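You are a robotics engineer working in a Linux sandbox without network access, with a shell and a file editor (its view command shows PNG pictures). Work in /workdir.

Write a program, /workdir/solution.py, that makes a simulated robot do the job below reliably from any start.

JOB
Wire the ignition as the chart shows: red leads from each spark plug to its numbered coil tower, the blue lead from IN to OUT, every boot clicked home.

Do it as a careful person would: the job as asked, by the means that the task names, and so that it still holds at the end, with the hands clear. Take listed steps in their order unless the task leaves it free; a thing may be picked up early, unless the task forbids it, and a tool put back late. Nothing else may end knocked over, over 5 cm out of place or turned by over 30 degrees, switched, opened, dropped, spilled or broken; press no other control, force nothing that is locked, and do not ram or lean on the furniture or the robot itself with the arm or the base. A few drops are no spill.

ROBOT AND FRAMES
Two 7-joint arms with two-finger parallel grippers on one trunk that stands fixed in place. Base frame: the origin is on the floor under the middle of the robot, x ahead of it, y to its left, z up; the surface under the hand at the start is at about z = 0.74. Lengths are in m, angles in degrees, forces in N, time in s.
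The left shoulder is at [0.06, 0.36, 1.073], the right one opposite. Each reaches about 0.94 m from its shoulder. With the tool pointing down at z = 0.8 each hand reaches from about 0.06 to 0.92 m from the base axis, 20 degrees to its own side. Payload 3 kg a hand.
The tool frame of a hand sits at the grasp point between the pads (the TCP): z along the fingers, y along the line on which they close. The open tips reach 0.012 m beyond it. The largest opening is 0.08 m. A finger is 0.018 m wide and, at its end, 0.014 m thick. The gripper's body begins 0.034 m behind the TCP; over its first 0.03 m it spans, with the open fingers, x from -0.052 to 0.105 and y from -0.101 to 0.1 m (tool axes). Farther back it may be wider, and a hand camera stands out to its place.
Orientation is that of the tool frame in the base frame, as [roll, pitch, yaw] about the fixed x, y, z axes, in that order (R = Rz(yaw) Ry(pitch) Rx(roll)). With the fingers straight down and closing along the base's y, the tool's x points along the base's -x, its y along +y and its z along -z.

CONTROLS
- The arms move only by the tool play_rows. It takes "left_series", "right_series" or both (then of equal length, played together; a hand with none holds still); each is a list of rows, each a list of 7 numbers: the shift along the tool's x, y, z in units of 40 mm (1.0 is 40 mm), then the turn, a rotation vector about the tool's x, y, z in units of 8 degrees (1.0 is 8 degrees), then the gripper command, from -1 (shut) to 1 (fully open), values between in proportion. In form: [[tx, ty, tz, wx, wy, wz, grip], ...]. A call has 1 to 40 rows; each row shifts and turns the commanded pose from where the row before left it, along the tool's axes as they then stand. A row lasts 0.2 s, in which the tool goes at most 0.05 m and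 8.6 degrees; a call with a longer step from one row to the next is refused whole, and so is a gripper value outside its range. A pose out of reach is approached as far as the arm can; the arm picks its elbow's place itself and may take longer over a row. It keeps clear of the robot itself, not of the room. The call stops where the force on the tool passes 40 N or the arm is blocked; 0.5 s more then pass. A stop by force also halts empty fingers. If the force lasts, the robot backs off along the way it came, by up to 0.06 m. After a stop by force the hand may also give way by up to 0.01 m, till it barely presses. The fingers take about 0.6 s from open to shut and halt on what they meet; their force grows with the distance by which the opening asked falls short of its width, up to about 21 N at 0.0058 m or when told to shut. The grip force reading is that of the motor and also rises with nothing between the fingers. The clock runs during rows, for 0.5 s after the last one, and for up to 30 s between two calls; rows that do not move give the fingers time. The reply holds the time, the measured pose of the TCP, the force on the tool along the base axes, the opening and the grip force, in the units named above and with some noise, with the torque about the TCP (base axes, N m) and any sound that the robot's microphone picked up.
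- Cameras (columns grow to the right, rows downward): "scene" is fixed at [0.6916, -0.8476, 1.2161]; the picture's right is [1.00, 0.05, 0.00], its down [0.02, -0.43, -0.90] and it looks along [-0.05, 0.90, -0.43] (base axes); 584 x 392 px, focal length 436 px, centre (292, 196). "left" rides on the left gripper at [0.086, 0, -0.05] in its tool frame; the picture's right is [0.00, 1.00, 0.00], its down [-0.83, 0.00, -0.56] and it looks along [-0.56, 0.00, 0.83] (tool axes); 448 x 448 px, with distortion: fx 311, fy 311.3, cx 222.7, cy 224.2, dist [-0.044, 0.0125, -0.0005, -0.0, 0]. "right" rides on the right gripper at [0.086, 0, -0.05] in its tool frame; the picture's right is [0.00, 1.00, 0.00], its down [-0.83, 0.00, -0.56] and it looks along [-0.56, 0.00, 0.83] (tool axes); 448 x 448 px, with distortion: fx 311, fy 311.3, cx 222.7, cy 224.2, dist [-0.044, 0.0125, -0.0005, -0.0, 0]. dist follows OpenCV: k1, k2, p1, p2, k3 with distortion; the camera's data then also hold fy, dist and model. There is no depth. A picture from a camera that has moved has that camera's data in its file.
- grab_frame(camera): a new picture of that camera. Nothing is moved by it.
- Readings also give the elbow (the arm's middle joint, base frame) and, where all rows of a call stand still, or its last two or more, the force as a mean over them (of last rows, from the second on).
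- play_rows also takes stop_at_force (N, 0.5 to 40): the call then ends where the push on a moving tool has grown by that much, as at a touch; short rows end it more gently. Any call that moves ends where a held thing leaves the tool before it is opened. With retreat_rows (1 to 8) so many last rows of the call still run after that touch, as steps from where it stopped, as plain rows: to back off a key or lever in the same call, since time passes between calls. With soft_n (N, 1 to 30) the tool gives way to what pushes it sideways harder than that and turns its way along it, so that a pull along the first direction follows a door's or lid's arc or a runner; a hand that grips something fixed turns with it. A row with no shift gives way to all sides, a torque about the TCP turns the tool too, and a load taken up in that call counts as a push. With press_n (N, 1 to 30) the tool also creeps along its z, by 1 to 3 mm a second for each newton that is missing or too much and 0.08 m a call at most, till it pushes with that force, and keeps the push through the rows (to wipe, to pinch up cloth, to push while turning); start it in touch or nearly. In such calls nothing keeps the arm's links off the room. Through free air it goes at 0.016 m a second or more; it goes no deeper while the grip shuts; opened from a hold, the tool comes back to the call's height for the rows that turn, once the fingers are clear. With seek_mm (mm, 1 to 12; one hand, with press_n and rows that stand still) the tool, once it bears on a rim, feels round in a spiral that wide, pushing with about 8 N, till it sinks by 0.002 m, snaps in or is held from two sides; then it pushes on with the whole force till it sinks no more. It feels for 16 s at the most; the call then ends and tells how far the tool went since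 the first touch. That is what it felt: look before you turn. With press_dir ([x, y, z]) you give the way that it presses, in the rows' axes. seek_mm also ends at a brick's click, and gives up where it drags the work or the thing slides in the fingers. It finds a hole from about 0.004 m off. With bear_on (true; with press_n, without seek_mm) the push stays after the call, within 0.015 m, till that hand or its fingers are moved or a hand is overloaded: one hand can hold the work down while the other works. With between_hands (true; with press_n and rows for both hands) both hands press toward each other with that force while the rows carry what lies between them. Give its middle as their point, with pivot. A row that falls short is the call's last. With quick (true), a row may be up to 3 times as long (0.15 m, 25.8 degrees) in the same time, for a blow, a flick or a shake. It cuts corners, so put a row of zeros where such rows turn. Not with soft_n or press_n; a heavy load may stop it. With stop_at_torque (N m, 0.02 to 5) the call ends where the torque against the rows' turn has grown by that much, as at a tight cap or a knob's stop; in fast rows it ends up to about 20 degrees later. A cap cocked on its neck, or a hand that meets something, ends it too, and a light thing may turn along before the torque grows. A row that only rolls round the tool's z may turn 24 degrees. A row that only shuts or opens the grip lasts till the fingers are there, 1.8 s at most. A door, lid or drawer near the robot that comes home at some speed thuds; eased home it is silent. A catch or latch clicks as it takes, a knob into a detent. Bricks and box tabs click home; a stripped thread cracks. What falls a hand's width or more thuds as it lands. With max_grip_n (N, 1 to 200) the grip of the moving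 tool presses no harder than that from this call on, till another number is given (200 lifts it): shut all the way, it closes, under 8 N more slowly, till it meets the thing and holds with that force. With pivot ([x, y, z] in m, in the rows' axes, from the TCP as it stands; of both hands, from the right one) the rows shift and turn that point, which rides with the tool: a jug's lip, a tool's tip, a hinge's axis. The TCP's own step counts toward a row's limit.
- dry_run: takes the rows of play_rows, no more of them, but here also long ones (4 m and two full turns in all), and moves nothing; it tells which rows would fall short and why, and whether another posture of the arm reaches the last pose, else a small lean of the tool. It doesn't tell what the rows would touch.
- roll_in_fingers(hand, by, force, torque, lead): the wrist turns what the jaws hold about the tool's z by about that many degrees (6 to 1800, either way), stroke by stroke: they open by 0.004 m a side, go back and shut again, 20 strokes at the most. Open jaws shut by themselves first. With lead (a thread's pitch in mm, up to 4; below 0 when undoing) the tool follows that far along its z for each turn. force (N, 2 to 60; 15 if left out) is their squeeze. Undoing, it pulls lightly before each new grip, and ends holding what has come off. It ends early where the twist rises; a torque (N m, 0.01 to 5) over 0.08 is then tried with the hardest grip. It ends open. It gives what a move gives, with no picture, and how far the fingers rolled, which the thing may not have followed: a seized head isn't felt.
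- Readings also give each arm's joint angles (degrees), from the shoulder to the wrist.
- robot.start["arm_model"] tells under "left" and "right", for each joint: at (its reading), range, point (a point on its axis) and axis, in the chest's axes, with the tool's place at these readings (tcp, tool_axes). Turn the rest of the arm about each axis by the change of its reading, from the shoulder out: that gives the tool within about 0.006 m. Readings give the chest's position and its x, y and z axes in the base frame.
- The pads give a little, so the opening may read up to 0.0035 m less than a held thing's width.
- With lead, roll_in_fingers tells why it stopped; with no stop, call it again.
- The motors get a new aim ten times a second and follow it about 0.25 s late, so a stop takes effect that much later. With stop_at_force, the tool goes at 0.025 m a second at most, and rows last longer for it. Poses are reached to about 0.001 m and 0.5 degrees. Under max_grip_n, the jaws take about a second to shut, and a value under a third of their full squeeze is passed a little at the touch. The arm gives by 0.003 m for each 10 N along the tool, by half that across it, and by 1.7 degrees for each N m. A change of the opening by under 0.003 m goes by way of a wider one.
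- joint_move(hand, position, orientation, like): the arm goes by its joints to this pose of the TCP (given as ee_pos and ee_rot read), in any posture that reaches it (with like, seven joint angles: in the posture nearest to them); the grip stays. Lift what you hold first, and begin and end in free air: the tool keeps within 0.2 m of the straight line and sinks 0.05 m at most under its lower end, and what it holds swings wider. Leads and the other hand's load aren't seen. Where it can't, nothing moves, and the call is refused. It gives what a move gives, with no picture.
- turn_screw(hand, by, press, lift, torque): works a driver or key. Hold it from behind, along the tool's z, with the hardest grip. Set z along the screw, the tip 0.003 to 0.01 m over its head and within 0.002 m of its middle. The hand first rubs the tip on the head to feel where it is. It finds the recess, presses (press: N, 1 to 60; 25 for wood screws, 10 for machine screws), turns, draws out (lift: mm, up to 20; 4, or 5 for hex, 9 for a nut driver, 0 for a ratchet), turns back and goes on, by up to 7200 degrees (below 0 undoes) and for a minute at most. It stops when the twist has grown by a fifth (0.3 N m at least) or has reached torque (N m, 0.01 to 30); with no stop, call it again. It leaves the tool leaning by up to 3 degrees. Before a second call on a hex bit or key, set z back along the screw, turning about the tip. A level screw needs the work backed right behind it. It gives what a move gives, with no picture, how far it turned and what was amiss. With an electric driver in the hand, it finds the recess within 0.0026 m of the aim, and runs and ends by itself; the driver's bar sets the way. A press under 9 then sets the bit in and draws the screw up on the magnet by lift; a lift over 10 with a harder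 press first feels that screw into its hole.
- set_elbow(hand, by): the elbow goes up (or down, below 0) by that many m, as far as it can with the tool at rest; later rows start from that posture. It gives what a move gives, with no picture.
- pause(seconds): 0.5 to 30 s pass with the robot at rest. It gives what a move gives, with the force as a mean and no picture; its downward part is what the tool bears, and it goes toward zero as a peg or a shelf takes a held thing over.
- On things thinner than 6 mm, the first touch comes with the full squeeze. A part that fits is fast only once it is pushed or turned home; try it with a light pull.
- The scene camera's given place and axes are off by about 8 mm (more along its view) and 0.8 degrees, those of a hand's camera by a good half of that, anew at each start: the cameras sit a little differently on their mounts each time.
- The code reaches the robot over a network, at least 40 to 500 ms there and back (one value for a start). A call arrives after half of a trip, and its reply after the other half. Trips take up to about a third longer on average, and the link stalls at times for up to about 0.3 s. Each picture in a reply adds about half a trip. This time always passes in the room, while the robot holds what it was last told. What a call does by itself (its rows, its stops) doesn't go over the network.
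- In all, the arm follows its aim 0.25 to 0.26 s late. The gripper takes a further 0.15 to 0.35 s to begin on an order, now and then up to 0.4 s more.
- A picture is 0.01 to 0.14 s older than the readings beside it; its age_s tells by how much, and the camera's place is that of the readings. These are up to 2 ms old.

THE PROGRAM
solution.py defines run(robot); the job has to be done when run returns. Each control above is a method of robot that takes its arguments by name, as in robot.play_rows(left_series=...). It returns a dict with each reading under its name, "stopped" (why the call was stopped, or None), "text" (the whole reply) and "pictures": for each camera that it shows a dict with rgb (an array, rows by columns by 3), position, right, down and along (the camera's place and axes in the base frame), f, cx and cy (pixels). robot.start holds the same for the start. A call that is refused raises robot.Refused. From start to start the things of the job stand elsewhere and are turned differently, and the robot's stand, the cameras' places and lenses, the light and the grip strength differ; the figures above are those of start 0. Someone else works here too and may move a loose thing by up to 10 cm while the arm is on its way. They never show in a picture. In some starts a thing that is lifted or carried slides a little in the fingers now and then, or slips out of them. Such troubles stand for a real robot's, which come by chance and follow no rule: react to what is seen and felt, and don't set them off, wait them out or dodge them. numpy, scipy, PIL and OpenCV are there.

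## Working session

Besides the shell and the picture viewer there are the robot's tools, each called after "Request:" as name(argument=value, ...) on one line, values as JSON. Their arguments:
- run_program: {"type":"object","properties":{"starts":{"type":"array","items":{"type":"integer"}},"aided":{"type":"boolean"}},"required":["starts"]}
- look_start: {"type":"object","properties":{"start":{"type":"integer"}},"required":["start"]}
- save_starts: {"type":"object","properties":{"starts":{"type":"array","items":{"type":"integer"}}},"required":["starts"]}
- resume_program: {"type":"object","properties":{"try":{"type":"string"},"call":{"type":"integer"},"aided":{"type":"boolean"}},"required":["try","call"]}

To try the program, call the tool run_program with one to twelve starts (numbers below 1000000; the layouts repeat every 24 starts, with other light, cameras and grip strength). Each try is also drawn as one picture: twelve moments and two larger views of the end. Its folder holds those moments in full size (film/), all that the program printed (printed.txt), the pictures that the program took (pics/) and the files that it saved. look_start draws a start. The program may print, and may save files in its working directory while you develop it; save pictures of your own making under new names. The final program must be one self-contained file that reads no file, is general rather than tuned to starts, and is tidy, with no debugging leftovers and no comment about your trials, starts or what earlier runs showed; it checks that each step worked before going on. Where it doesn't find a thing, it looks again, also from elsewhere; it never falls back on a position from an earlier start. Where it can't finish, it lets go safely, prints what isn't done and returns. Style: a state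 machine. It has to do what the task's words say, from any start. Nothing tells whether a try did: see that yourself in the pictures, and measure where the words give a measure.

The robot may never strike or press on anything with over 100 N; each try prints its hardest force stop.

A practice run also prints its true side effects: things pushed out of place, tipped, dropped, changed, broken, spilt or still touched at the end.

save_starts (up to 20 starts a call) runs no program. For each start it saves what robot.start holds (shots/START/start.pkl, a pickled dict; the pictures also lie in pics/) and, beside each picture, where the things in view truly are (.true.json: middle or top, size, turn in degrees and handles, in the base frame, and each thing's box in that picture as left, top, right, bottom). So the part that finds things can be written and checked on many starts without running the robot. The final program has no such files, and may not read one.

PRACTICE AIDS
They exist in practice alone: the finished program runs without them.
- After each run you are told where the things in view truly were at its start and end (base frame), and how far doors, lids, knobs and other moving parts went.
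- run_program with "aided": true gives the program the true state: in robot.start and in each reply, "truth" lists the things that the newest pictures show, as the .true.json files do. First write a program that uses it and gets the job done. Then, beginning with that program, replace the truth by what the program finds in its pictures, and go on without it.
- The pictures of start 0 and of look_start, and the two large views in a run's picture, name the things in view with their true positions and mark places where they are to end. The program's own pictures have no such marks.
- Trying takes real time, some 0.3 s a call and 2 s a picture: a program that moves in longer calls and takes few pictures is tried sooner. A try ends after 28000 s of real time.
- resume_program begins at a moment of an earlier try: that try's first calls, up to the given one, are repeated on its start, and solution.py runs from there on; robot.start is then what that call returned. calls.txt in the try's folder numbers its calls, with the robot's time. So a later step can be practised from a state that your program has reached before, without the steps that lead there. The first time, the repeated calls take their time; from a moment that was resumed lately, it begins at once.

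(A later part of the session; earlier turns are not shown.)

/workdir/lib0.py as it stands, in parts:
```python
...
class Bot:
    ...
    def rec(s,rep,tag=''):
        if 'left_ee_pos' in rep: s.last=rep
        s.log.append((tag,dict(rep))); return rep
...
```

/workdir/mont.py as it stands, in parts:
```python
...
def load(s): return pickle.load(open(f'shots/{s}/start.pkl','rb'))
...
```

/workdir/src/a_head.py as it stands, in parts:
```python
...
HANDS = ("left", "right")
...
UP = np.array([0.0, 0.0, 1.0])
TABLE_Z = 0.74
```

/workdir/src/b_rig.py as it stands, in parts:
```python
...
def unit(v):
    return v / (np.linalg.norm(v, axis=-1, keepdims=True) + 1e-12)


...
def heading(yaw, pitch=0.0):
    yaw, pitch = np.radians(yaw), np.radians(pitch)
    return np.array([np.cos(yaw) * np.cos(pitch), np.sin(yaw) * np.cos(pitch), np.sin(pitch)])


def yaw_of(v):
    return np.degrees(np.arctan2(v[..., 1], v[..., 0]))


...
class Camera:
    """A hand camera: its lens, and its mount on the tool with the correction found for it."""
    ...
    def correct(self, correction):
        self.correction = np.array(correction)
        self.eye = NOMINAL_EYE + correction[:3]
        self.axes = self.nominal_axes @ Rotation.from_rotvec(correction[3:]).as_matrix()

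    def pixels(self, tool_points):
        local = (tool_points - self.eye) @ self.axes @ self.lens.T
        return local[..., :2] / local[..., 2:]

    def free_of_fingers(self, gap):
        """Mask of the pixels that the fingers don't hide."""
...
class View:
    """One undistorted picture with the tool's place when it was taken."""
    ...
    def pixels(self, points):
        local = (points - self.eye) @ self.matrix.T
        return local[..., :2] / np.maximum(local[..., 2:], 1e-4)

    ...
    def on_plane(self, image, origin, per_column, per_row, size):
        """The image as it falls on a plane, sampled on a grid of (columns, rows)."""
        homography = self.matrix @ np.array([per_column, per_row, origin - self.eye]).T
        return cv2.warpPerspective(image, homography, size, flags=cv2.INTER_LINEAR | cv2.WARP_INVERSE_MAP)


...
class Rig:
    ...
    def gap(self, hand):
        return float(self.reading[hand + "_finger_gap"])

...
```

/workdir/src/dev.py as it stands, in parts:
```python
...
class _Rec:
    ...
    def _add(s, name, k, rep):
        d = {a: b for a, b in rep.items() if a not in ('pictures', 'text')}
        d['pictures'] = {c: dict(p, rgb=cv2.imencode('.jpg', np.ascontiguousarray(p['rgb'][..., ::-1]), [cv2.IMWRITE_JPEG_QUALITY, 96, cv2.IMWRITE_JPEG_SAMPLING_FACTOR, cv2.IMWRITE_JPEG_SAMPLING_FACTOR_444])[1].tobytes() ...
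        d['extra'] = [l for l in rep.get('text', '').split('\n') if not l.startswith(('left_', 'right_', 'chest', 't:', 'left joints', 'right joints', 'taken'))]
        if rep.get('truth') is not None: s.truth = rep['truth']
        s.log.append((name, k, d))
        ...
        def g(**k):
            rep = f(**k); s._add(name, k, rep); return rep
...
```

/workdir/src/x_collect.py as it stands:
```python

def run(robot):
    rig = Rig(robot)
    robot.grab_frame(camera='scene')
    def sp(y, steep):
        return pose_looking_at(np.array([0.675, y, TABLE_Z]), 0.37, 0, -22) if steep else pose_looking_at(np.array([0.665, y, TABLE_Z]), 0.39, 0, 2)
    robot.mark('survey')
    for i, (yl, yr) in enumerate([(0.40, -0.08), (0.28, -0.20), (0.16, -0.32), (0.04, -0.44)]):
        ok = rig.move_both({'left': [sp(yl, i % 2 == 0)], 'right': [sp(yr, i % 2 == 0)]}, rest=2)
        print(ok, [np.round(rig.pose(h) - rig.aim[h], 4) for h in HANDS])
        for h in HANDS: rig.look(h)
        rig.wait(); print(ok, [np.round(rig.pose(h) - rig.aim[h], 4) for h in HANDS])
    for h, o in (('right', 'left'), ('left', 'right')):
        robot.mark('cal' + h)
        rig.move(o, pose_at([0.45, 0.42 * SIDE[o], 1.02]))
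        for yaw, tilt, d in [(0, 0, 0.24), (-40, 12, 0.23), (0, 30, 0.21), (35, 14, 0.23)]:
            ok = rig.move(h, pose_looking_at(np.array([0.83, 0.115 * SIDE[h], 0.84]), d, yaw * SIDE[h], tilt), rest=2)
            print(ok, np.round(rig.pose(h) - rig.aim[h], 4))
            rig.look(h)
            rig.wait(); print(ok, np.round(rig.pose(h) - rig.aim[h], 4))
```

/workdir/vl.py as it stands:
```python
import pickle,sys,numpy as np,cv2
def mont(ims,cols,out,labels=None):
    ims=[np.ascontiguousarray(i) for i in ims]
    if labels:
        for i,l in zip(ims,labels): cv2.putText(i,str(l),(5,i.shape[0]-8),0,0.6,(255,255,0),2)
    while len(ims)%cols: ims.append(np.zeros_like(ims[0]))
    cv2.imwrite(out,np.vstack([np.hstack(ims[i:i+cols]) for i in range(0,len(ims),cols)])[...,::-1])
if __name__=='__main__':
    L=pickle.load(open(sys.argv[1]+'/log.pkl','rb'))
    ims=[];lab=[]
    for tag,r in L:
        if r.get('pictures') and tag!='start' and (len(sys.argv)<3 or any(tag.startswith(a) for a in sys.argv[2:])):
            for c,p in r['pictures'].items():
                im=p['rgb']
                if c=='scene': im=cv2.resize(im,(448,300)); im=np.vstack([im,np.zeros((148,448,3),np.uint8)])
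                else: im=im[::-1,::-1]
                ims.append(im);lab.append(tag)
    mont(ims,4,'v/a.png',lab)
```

```bash
cd /workdir
sed -i "s/print('\\\\n' \* 3 + ' ' \* 2600 + 'real'/print('real'/" src/dev.py; tail -2 src/dev.py
cat > src/c_board.py <<'E'


# ----------------------------------------------------------------------------- the board
# Board frame: x into the blocks from their front face, y to the left from the first plug, z as the base's.

POST_Y = np.array([0.0, -0.060, -0.120, -0.180, -0.250, -0.295, -0.340, -0.385, -0.430, -0.515])
PLUGS, TOWERS, IN, OUT = (0, 1, 2, 3), (4, 5, 6, 7), 8, 9
POST_Z = TABLE_Z + 0.055
BLOCK_TOP_Z = TABLE_Z + 0.100
PLATE_X, PLATE_Y = -0.008, (-0.585, 0.065)
NUMERAL_PIXEL = 0.0005
NUMERAL_MIDDLE = {"front": (0.0, TABLE_Z + 0.083), "top": (0.019, BLOCK_TOP_Z)}
NUMERAL_INK = np.array([[0.0, 0.0], [0.0, 0.0], [0.0, 0.0], [0.0, 0.0]])


@dataclass
class Board:
    x: float
    y: float
    yaw: float
    tower_of: tuple = TOWERS

    @property
    def axes(self):
        return np.array([heading(self.yaw), heading(self.yaw + 90), UP]).T

    def to_base(self, local):
        return np.asarray(local) @ self.axes.T + [self.x, self.y, 0.0]

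    def to_local(self, points):
        return (points - np.array([self.x, self.y, 0.0])) @ self.axes

    def before_post(self, post, distance):
        return self.to_base([-distance, POST_Y[post], POST_Z])

    def pairs(self):
        return [*zip(PLUGS, self.tower_of), (IN, OUT)]

    def numeral(self, post, face):
        """Where the middle of the ink of a post's numeral is."""
        left, up = NUMERAL_INK[post if post in PLUGS else self.tower_of.index(post)]
        x, z = NUMERAL_MIDDLE[face]
        return self.to_base([x + up * (face == "top"), POST_Y[post] + left, z + up * (face == "front")])


@dataclass
class Numeral:
    point: np.ndarray
    shape: np.ndarray


def find_numerals(view, middle, left, up, extent, light):
    """Numerals, light on dark or dark on light, on a piece of a plane."""
    size = tuple(int(e / NUMERAL_PIXEL) for e in extent)
    corner = middle + (left * extent[0] + up * extent[1]) / 2
    grid = (corner, -left * NUMERAL_PIXEL, -up * NUMERAL_PIXEL, size)
    grey = cv2.GaussianBlur(view.on_plane(view.rgb.mean(axis=2), *grid), (0, 0), 1.0)
    clear = view.on_plane(view.camera.free_of_fingers(view.gap).astype(np.float32), *grid) > 0.99
    kernel = cv2.getStructuringElement(cv2.MORPH_RECT, (51, 1))
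    ground = cv2.morphologyEx(grey, cv2.MORPH_OPEN if light else cv2.MORPH_CLOSE, kernel)
    ink = np.abs(grey - ground)
    peak = cv2.dilate(ink, np.ones((13, 21), np.uint8))
    inked = (ink > 0.5 * peak) & (ink > 0.2 * np.maximum(grey, ground) + 4)
    count, labels, boxes, _ = cv2.connectedComponentsWithStats(inked.astype(np.uint8))
    found = []
    for label in range(1, count):
        x, y, width, height, area = boxes[label]
        around = np.s_[max(y - 3, 0):y + height + 3, max(x - 3, 0):x + width + 3]
        inside = x > 0 and y > 0 and x + width < size[0] and y + height < size[1]
        if not (inside and 26 <= width <= 44 and 40 <= height <= 54 and area > 350 and clear[around].all()):
            continue
        near = cv2.dilate((labels == label).astype(np.uint8), np.ones((5, 5), np.uint8))
        weight = (np.clip(ink / (peak + 1e-3) * 2.5 - 0.75, 0, 1) * near).astype(np.float32)
        row, column = ndimage.center_of_mass(weight)
        shape = cv2.getRectSubPix(cv2.GaussianBlur(weight, (0, 0), 1.5), (48, 60), (column, row)).ravel()
        found.append(Numeral(corner + grid[1] * column + grid[2] * row, unit(shape - shape.mean())))
    return found


def find_row(view, posts):
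    """The four numerals on top of a block, from left to right, or None."""
    found = find_numerals(view, np.array([0.84, 0.0, BLOCK_TOP_Z]), heading(90), heading(0), (0.9, 0.24),
                          light=posts == TOWERS)
    found.sort(key=lambda numeral: -numeral.point[1])
    along = POST_Y[list(posts)] - POST_Y[list(posts)].mean()

    def misfit(row):
        points = np.array([numeral.point for numeral in row])
        return np.abs(points - points.mean(axis=0) - np.outer(along, unit(points[0] - points[-1]))).max()

    best = min(combinations(found, 4), key=misfit, default=None)
    return best if best and misfit(best) < 0.005 else None


def board_from_rows(plugs, towers):
    """A first estimate of the board, with each plug matched to the tower that bears its numeral."""
    points = np.array([numeral.point for numeral in (*plugs, *towers)])
    order = max(permutations(range(4)), key=lambda p: sum(plugs[i].shape @ towers[k].shape for i, k in enumerate(p)))
    board = Board(0.0, 0.0, yaw_of(points[0] - points[3] + points[4] - points[7]) - 90,
                  tuple(TOWERS[k] for k in order))
    offsets = points - [board.numeral(post, "top") for post in PLUGS + TOWERS]
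    board.x, board.y = offsets.mean(axis=0)[:2]
    alike = min(plugs[i].shape @ towers[k].shape for i, k in enumerate(order))
    return board if np.abs(offsets - offsets.mean(axis=0)).max() < 0.018 and alike > 0.7 else None


def sight_numerals(board, views):
    """(view, post, face, pixel) for each numeral that the views show."""
    sightings = []
    ahead, left, _ = board.axes.T
    for view, post, face in product(views, PLUGS + TOWERS, NUMERAL_MIDDLE):
        expected = board.numeral(post, face)
        normal, up = (UP, ahead) if face == "top" else (-ahead, UP)
        if unit(view.eye - expected) @ normal < 0.35:
            continue
        found = find_numerals(view, expected, left, up, (0.06, 0.07), light=post in TOWERS)
        if found:
            nearest = min(found, key=lambda numeral: np.linalg.norm(numeral.point - expected))
            sightings.append((view, post, face, view.pixels(nearest.point)))
    return sightings


def calibrate(board, cameras, views):
    """Fit the board's place and both cameras' mounts to the numerals; True if they agree."""
    def residuals(values):
        board.x, board.y, board.yaw = values[0], values[1], np.degrees(values[2])
        for camera, correction in zip(cameras, values[3:].reshape(-1, 6)):
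            camera.correct(correction)
        misses = [view.pixels(board.numeral(post, face)) - pixel for view, post, face, pixel in sightings]
        return np.concatenate([*misses, 0.3 * values[3:] / np.tile([0.005] * 3 + [0.006] * 3, 2)])

    values = np.concatenate([[board.x, board.y, np.radians(board.yaw)], *[c.correction for c in cameras]])
    for scale in (3.0, 0.5):
        sightings = sight_numerals(board, views)
        values = least_squares(residuals, values, loss="soft_l1", f_scale=scale, x_scale=0.003).x
    good = np.linalg.norm(residuals(values)[:2 * len(sightings)].reshape(-1, 2), axis=1) < 1.2
    return all(sum(ok for ok, s in zip(good, sightings) if s[0].camera is camera) >= 20 for camera in cameras)
E
cat > off.py <<'E'
"""offline helpers"""
import pickle,glob,sys,time,types
src=''.join(open(f).read() for f in sorted(glob.glob('/workdir/src/[a-w]_*.py')))
open('/workdir/v/sol.py','w').write(src); sys.path.insert(0,'/workdir/v')
import sol
from sol import *
from vl import mont
np.set_printoptions(precision=4,suppress=True,linewidth=200)
def dec(p): return dict(p,rgb=cv2.imdecode(np.frombuffer(p['rgb'],np.uint8),1)[...,::-1])
class Log:
    def __init__(s,run):
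        s.L=pickle.load(open((run if '/' in run else '/workdir/runs/'+run)+'/log.pkl','rb')); s.cams={}; s.groups=[]; r=None; s.board=None
        cur=None
        for i,(name,k,d) in enumerate(s.L):
            if name=='mark':
                cur=types.SimpleNamespace(tag=k,data=d,shots=[],truth={},i=i,t=r['t'],call=sum(1 for e in s.L[1:i] if e[0]!='mark')); s.groups.append(cur)
                if k=='calibrated':
                    s.board=Board(*d['board'])
                    for h in HANDS: s.cams[h].correct(d[h])
                continue
            if 'left_ee_pos' in d: r=d
            for h in HANDS:
                if h in d['pictures']:
                    R=Rotation.from_euler('xyz',r[h+'_ee_rot'],degrees=True).as_matrix()
                    if h not in s.cams: s.cams[h]=Camera(dec(d['pictures'][h]),R)
                    if cur: cur.shots.append((h,d['pictures'][h],np.array(r[h+'_ee_pos']),R,r[h+'_finger_gap']))
            if cur and d.get('truth') and d['pictures']:
                for t in d['truth']:
                    if 'boot' in t['name']:
                        for k2 in [k2 for k2 in cur.truth if np.linalg.norm(np.subtract(k2,t['centre']))<0.004]: del cur.truth[k2]
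                        cur.truth[tuple(t['centre'])]=t
    def views(s,g): return [View(s.cams[h],dec(p)['rgb'],t,R,gap) for h,p,t,R,gap in g.shots]
    def tagged(s,tag): return [g for g in s.groups if g.tag==tag]
def cal7(run):
    L=Log(run); vl=L.views(L.tagged('calleft')[0]); vr=L.views(L.tagged('calright')[0])
    b=board_from_rows(find_row(vl[0],PLUGS),find_row(vr[0],TOWERS))
    L.calviews=vl+vr+L.views(L.tagged('survey')[0])
    ok=calibrate(b,[L.cams[h] for h in HANDS],L.calviews); L.board=b
    return L,ok
E
cat > t_cal.py <<'E'
from off import *
A=[]
for run in sorted(glob.glob('runs/007*')):
    t=time.time(); L,ok=cal7(run); S=sight_numerals(L.board,L.calviews)
    r=np.array([v.pixels(L.board.numeral(p,f))-px for v,p,f,px in S])
    print(run,ok,L.board,len(S),np.median(abs(r)),[L.cams[h].correction*[1e3,1e3,1e3,57,57,57] for h in HANDS],time.time()-t)
    A.append((L,S))
def res(x):
    sol.NUMERAL_INK[:]=x[:8].reshape(4,2); sol.NUMERAL_MIDDLE['front']=(0,x[8]); sol.NUMERAL_MIDDLE['top']=(x[9],x[10])
    sol.POST_Y[:4]=-x[11]*np.arange(4); sol.POST_Y[4:8]=x[12]-x[13]*np.arange(4)
    out=[1e4*x[:8].reshape(4,2).mean(0)]
    for (L,S),v in zip(A,x[14:].reshape(-1,15)):
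        b=L.board; b.x,b.y,b.yaw=v[0],v[1],np.degrees(v[2]); L.cams['left'].correct(v[3:9]); L.cams['right'].correct(v[9:])
        N={(p,f):b.numeral(p,f) for p in range(8) for f in('top','front')}
        out+=[w.pixels(N[p,f])-px for w,p,f,px in S]
    return np.concatenate(out)
x=np.concatenate([np.zeros(8),[0.823,0.019,0.84,0.06,-0.25,0.045]]+[np.r_[L.board.x,L.board.y,np.radians(L.board.yaw),L.cams['left'].correction,L.cams['right'].correction] for L,S in A])
r=least_squares(res,x,loss='soft_l1',f_scale=0.3,x_scale=0.003); print(r.x[:14]*1e3,np.median(abs(r.fun)),np.sort(abs(r.fun))[-10:]); print(r.x[14:].reshape(-1,15)*1e3)
E
python3 t_cal.py
```

```text
        _pk.dump(r.log, open('log.pkl', 'wb'))
        print('real', round(_tm.time() - t), 'cpu', round(_tm.process_time()))
runs/007_start0 True Board(x=np.float64(0.8238224844911785), y=np.float64(0.20555591727696307), yaw=np.float64(0.09239861635667172), tower_of=(4, 6, 7, 5)) 99 0.3871738774238338 [array([-1.3427, -6.5046,  1.1086,  0.1682,  0.2759,  0.2298]), array([-3.3813,  3.2848, -0.8984, -0.3283, -0.1587,  0.1458])] 2.996185302734375
runs/007_start15 True Board(x=np.float64(0.8236692104541764), y=np.float64(0.20556736819583094), yaw=np.float64(0.11789123922536651), tower_of=(4, 6, 7, 5)) 105 0.32512777054088815 [array([-0.4875,  1.0076, -4.5769,  0.1168,  0.3772,  0.1415]), array([ 1.3797,  0.0242,  0.1694,  0.3622, -0.0795, -0.0202])] 3.0149624347686768
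runs/007_start4 True Board(x=np.float64(0.8237291441763274), y=np.float64(0.2556093654990317), yaw=np.float64(0.07309302879463599), tower_of=(4, 6, 7, 5)) 109 0.31083301226445315 [array([-1.8162,  3.448 ,  0.4025,  0.2497, -0.0332, -0.2086]), array([ 3.0098, -2.5294, -1.5446, -0.1123,  0.4782,  0.6094])] 3.0027823448181152Traceback (most recent call last):
  File "/workdir/t_cal.py", line 4, in <module>
    t=time.time(); L,ok=cal7(run); S=sight_numerals(L.board,L.calviews)
                        ~~~~^^^^^
  File "/workdir/off.py", line 36, in cal7
    b=board_from_rows(find_row(vl[0],PLUGS),find_row(vr[0],TOWERS))
  File "/workdir/v/sol.py", line 322, in board_from_rows
    points = np.array([numeral.point for numeral in (*plugs, *towers)])
                                                    ^^^^^^^^^^^^^^^^^
TypeError: Value after * must be an iterable, not NoneType
```

```bash
cd /workdir; python3 - <<'E'
from off import *
L=Log('007_start8')
V=[v for g in L.groups for v in L.views(g)]
ims=[]
for v in V:
    im=v.rgb.astype(np.uint8).copy(); c,_=cv2.findContours(1-v.camera.free_of_fingers(v.gap),0,1); cv2.drawContours(im,c,-1,(0,255,0),1); ims.append(cv2.resize(im[::-1,::-1],(360,360),interpolation=cv2.INTER_AREA))
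mont(ims,4,'v/a.png')
E
```

```text
(no output)
```

View /workdir/v/a.png

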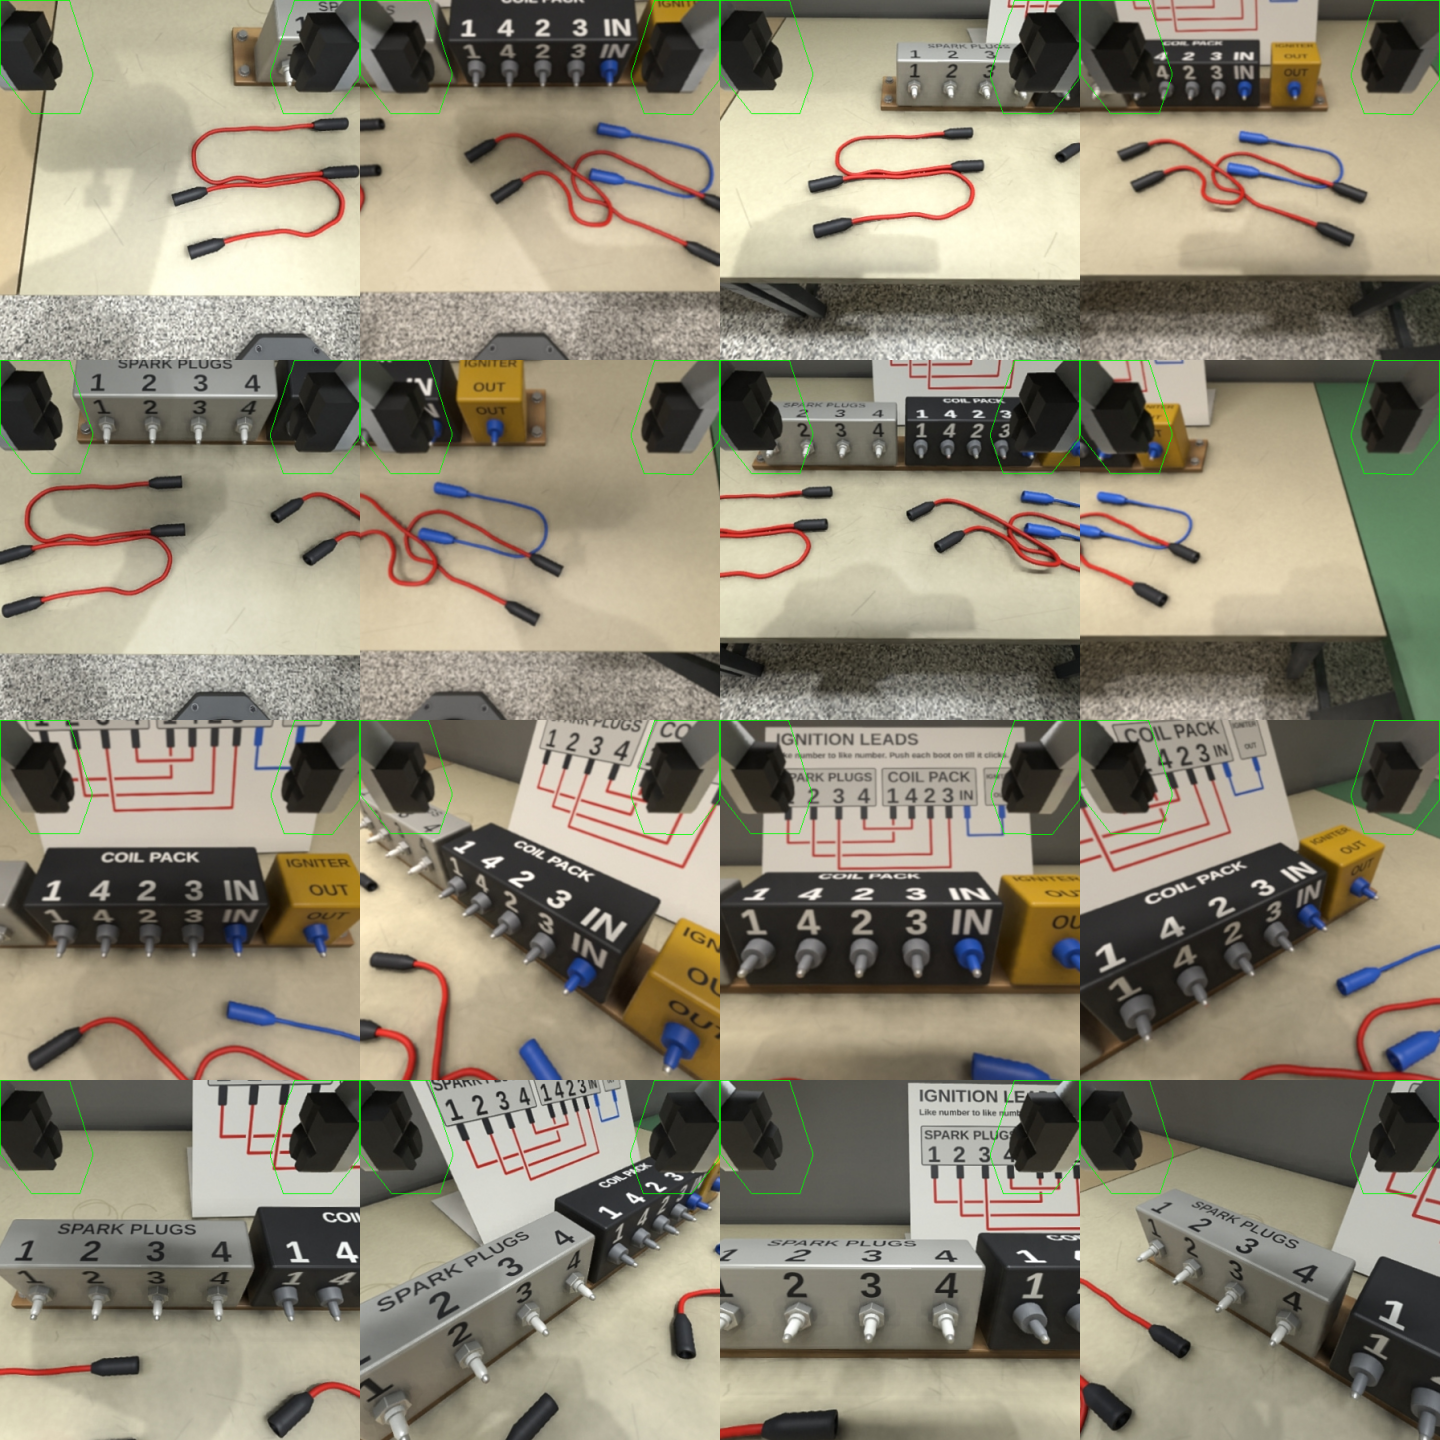

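```bash
cd /workdir; python3 - <<'E'
from off import *
L=Log('007_start8')
v=L.views(L.tagged('calleft')[0])[0]
print([n.point for n in find_numerals(v,np.array([0.84, 0.0, BLOCK_TOP_Z]), heading(90), heading(0), (0.9, 0.24),False)])
v2=L.views(L.tagged('calright')[0])[0]
print([n.point for n in find_numerals(v2,np.array([0.84, 0.0, BLOCK_TOP_Z]), heading(90), heading(0), (0.9, 0.24),True)])
grid=(np.array([0.9,0.32,0.84]),-heading(90)*5e-4,-heading(0)*5e-4,(700,200))
grey = cv2.GaussianBlur(v.on_plane(v.rgb.mean(axis=2), *grid), (0, 0), 1.0)
kernel = cv2.getStructuringElement(cv2.MORPH_RECT, (51, 1))
ground = cv2.morphologyEx(grey, cv2.MORPH_CLOSE, kernel)
ink = np.abs(grey - ground)
peak = cv2.dilate(ink, np.ones((13, 21), np.uint8))
inked = (ink > 0.5 * peak) & (ink > 0.2 * np.maximum(grey, ground) + 4)
print(cv2.connectedComponentsWithStats(inked.astype(np.uint8))[2][-12:])
cv2.imwrite('v/a.png',np.vstack([grey,inked*255]))
E
```

```text
[array([0.8408, 0.267 , 0.84  ]), array([0.8414, 0.2032, 0.84  ]), array([0.8416, 0.1386, 0.84  ]), array([0.8414, 0.0748, 0.84  ])]
[array([ 0.8426, -0.0819,  0.84  ]), array([ 0.8431, -0.1289,  0.84  ]), array([ 0.8433, -0.1794,  0.84  ]), array([0.8416, 0.0105, 0.84  ]), array([ 0.8426, -0.0367,  0.84  ])]
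[[464 164  33  26 402]
 [694 179   6   4  17]
 [550 187   9  11  28]
 [457 193  18   7  85]
 [156 194  22   6  58]
 [263 194  20   6  71]
 [354 194  14   6  53]
 [370 194  17   6  79]
 [480 195   5   2   9]
 [692 195   8   5  40]
 [615 197  46   3 120]
 [485 198   8   2  15]][ WARN:0@0.328] global loadsave.cpp:1063 imwrite_ Unsupported depth image for selected encoder is fallbacked to CV_8U.
```

```bash
cd /workdir; python3 - <<'E'
s=open('src/c_board.py').read()
s=s.replace("""        return np.abs(points - points.mean(axis=0) - np.outer(along, unit(points[0] - points[-1]))).max()
""","""        stretch = along @ points / (along @ along)
        uneven = np.abs(points - points.mean(axis=0) - np.outer(along, stretch)).max()
        return uneven + 0.01 * abs(np.linalg.norm(stretch) - 1)
""").replace("misfit(best) < 0.005","misfit(best) < 0.002").replace("< 0.018 and","< 0.025 and")
open('src/c_board.py','w').write(s)
E
python3 t_cal.py | sed 's/np.float64//g'
```

```text
runs/007_start0 True Board(x=(0.8238224844911785), y=(0.20555591727696307), yaw=(0.09239861635667172), tower_of=(4, 6, 7, 5)) 99 0.3871738774238338 [array([-1.3427, -6.5046,  1.1086,  0.1682,  0.2759,  0.2298]), array([-3.3813,  3.2848, -0.8984, -0.3283, -0.1587,  0.1458])] 2.7608723640441895
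runs/007_start15 True Board(x=(0.8236692104541764), y=(0.20556736819583094), yaw=(0.11789123922536651), tower_of=(4, 6, 7, 5)) 105 0.32512777054088815 [array([-0.4875,  1.0076, -4.5769,  0.1168,  0.3772,  0.1415]), array([ 1.3797,  0.0242,  0.1694,  0.3622, -0.0795, -0.0202])] 2.7632036209106445
runs/007_start4 True Board(x=(0.8237291441763274), y=(0.2556093654990317), yaw=(0.07309302879463599), tower_of=(4, 6, 7, 5)) 109 0.31083301226445315 [array([-1.8162,  3.448 ,  0.4025,  0.2497, -0.0332, -0.2086]), array([ 3.0098, -2.5294, -1.5446, -0.1123,  0.4782,  0.6094])] 2.575188398361206
runs/007_start8 True Board(x=(0.8236166886556482), y=(0.2555193233703881), yaw=(0.0675149913708819), tower_of=(4, 6, 7, 5)) 105 0.3909049747365998 [array([-10.268 ,  -1.621 ,  10.5645,   0.184 ,  -0.1273,  -0.1532]), array([-2.7208, -0.9059,  6.1829, -0.3528,  0.0022,  0.2137])] 2.6297552585601807
[   0.4888   -0.6699    0.4086   -0.0124   -0.4131    0.4751   -0.4843    0.2072  822.3411   17.9171  840.4668   60.0267 -250.0689   44.9446] 0.1159069964314483 [0.5137 0.5246 0.5275 0.5332 0.5676 0.6941 0.7237 0.7327 0.7771 0.8114]
[[824.5978 205.5179   0.1612  -1.2073  -7.2065  -0.0677   5.2827   7.1208   3.9822  -3.2783   3.8623  -0.955   -5.4595  -5.5795   1.5883]
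 [824.4553 205.5658   0.6354  -0.3198   0.7144  -5.7964   4.1864   7.5498   2.045    1.5551   0.3428   0.1215   6.3668  -3.1639  -1.3448]
 [824.4559 255.6219   0.1602  -1.6422   3.0617   0.019    4.8586   0.3899  -3.3398   3.0148  -2.3912  -2.3205  -0.1377   7.1305   8.0221]
 [824.6654 255.5904  -0.6376 -10.2735  -2.1206  10.6038   2.7754  -0.3587  -1.3022  -2.7392  -0.5424   5.5091  -4.7093  -2.018    1.436 ]]
```

```bash
cd /workdir; python3 - <<'E'
s=open('src/c_board.py').read()
s=s.replace('''{"front": (0.0, TABLE_Z + 0.083), "top": (0.019, BLOCK_TOP_Z)}''','''{"front": (0.0, TABLE_Z + 0.0823), "top": (0.0179, BLOCK_TOP_Z)}''').replace("TABLE_Z + 0.100","TABLE_Z + 0.1004")
s=s.replace("np.array([[0.0, 0.0], [0.0, 0.0], [0.0, 0.0], [0.0, 0.0]])","np.array([[0.5, -0.7], [0.4, 0.0], [-0.4, 0.5], [-0.5, 0.2]]) / 1000  # left and up, of 1 to 4")
open('src/c_board.py','w').write(s)
E
python3 - <<'E'
from off import *
ims=[]
for run in sorted(glob.glob('runs/007*')):
    L,ok=cal7(run); b=L.board
    pickle.dump((b.x,b.y,b.yaw,b.tower_of,[L.cams[h].correction for h in HANDS]),open(run+'/cal.pkl','wb'))
    V=L.views(L.tagged('survey')[0])
    grid=(np.array([0.85,0.7,0.74]),-heading(90)*1e-3,-heading(0)*1e-3,(1400,400))
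    A=np.array([np.where(v.on_plane(v.camera.free_of_fingers(v.gap).astype(np.float32),*grid)[...,None]>0.99,v.on_plane(v.rgb,*grid),np.nan) for v in V])
    if run[-1] in '08': ims.append(np.nan_to_num(np.nanmean(A,0)).astype(np.uint8))
# OUT post
row=[]
for v in (V[5],V[7],L.calviews[4],L.calviews[6],L.calviews[7]):
    im=v.on_plane(v.rgb,b.to_base([-0.029,-0.515+0.014,POST_Z+0.014]),-heading(90)*1e-4,-UP*1e-4,(280,280)).astype(np.uint8).copy()
    cv2.circle(im,(140,140),28,(255,0,0),1); row.append(im)
ims.append(np.hstack(row))
cv2.imwrite('v/a.png',np.vstack(ims)[...,::-1])
E
```

```text
<stdin>:9: RuntimeWarning: Mean of empty slice
```

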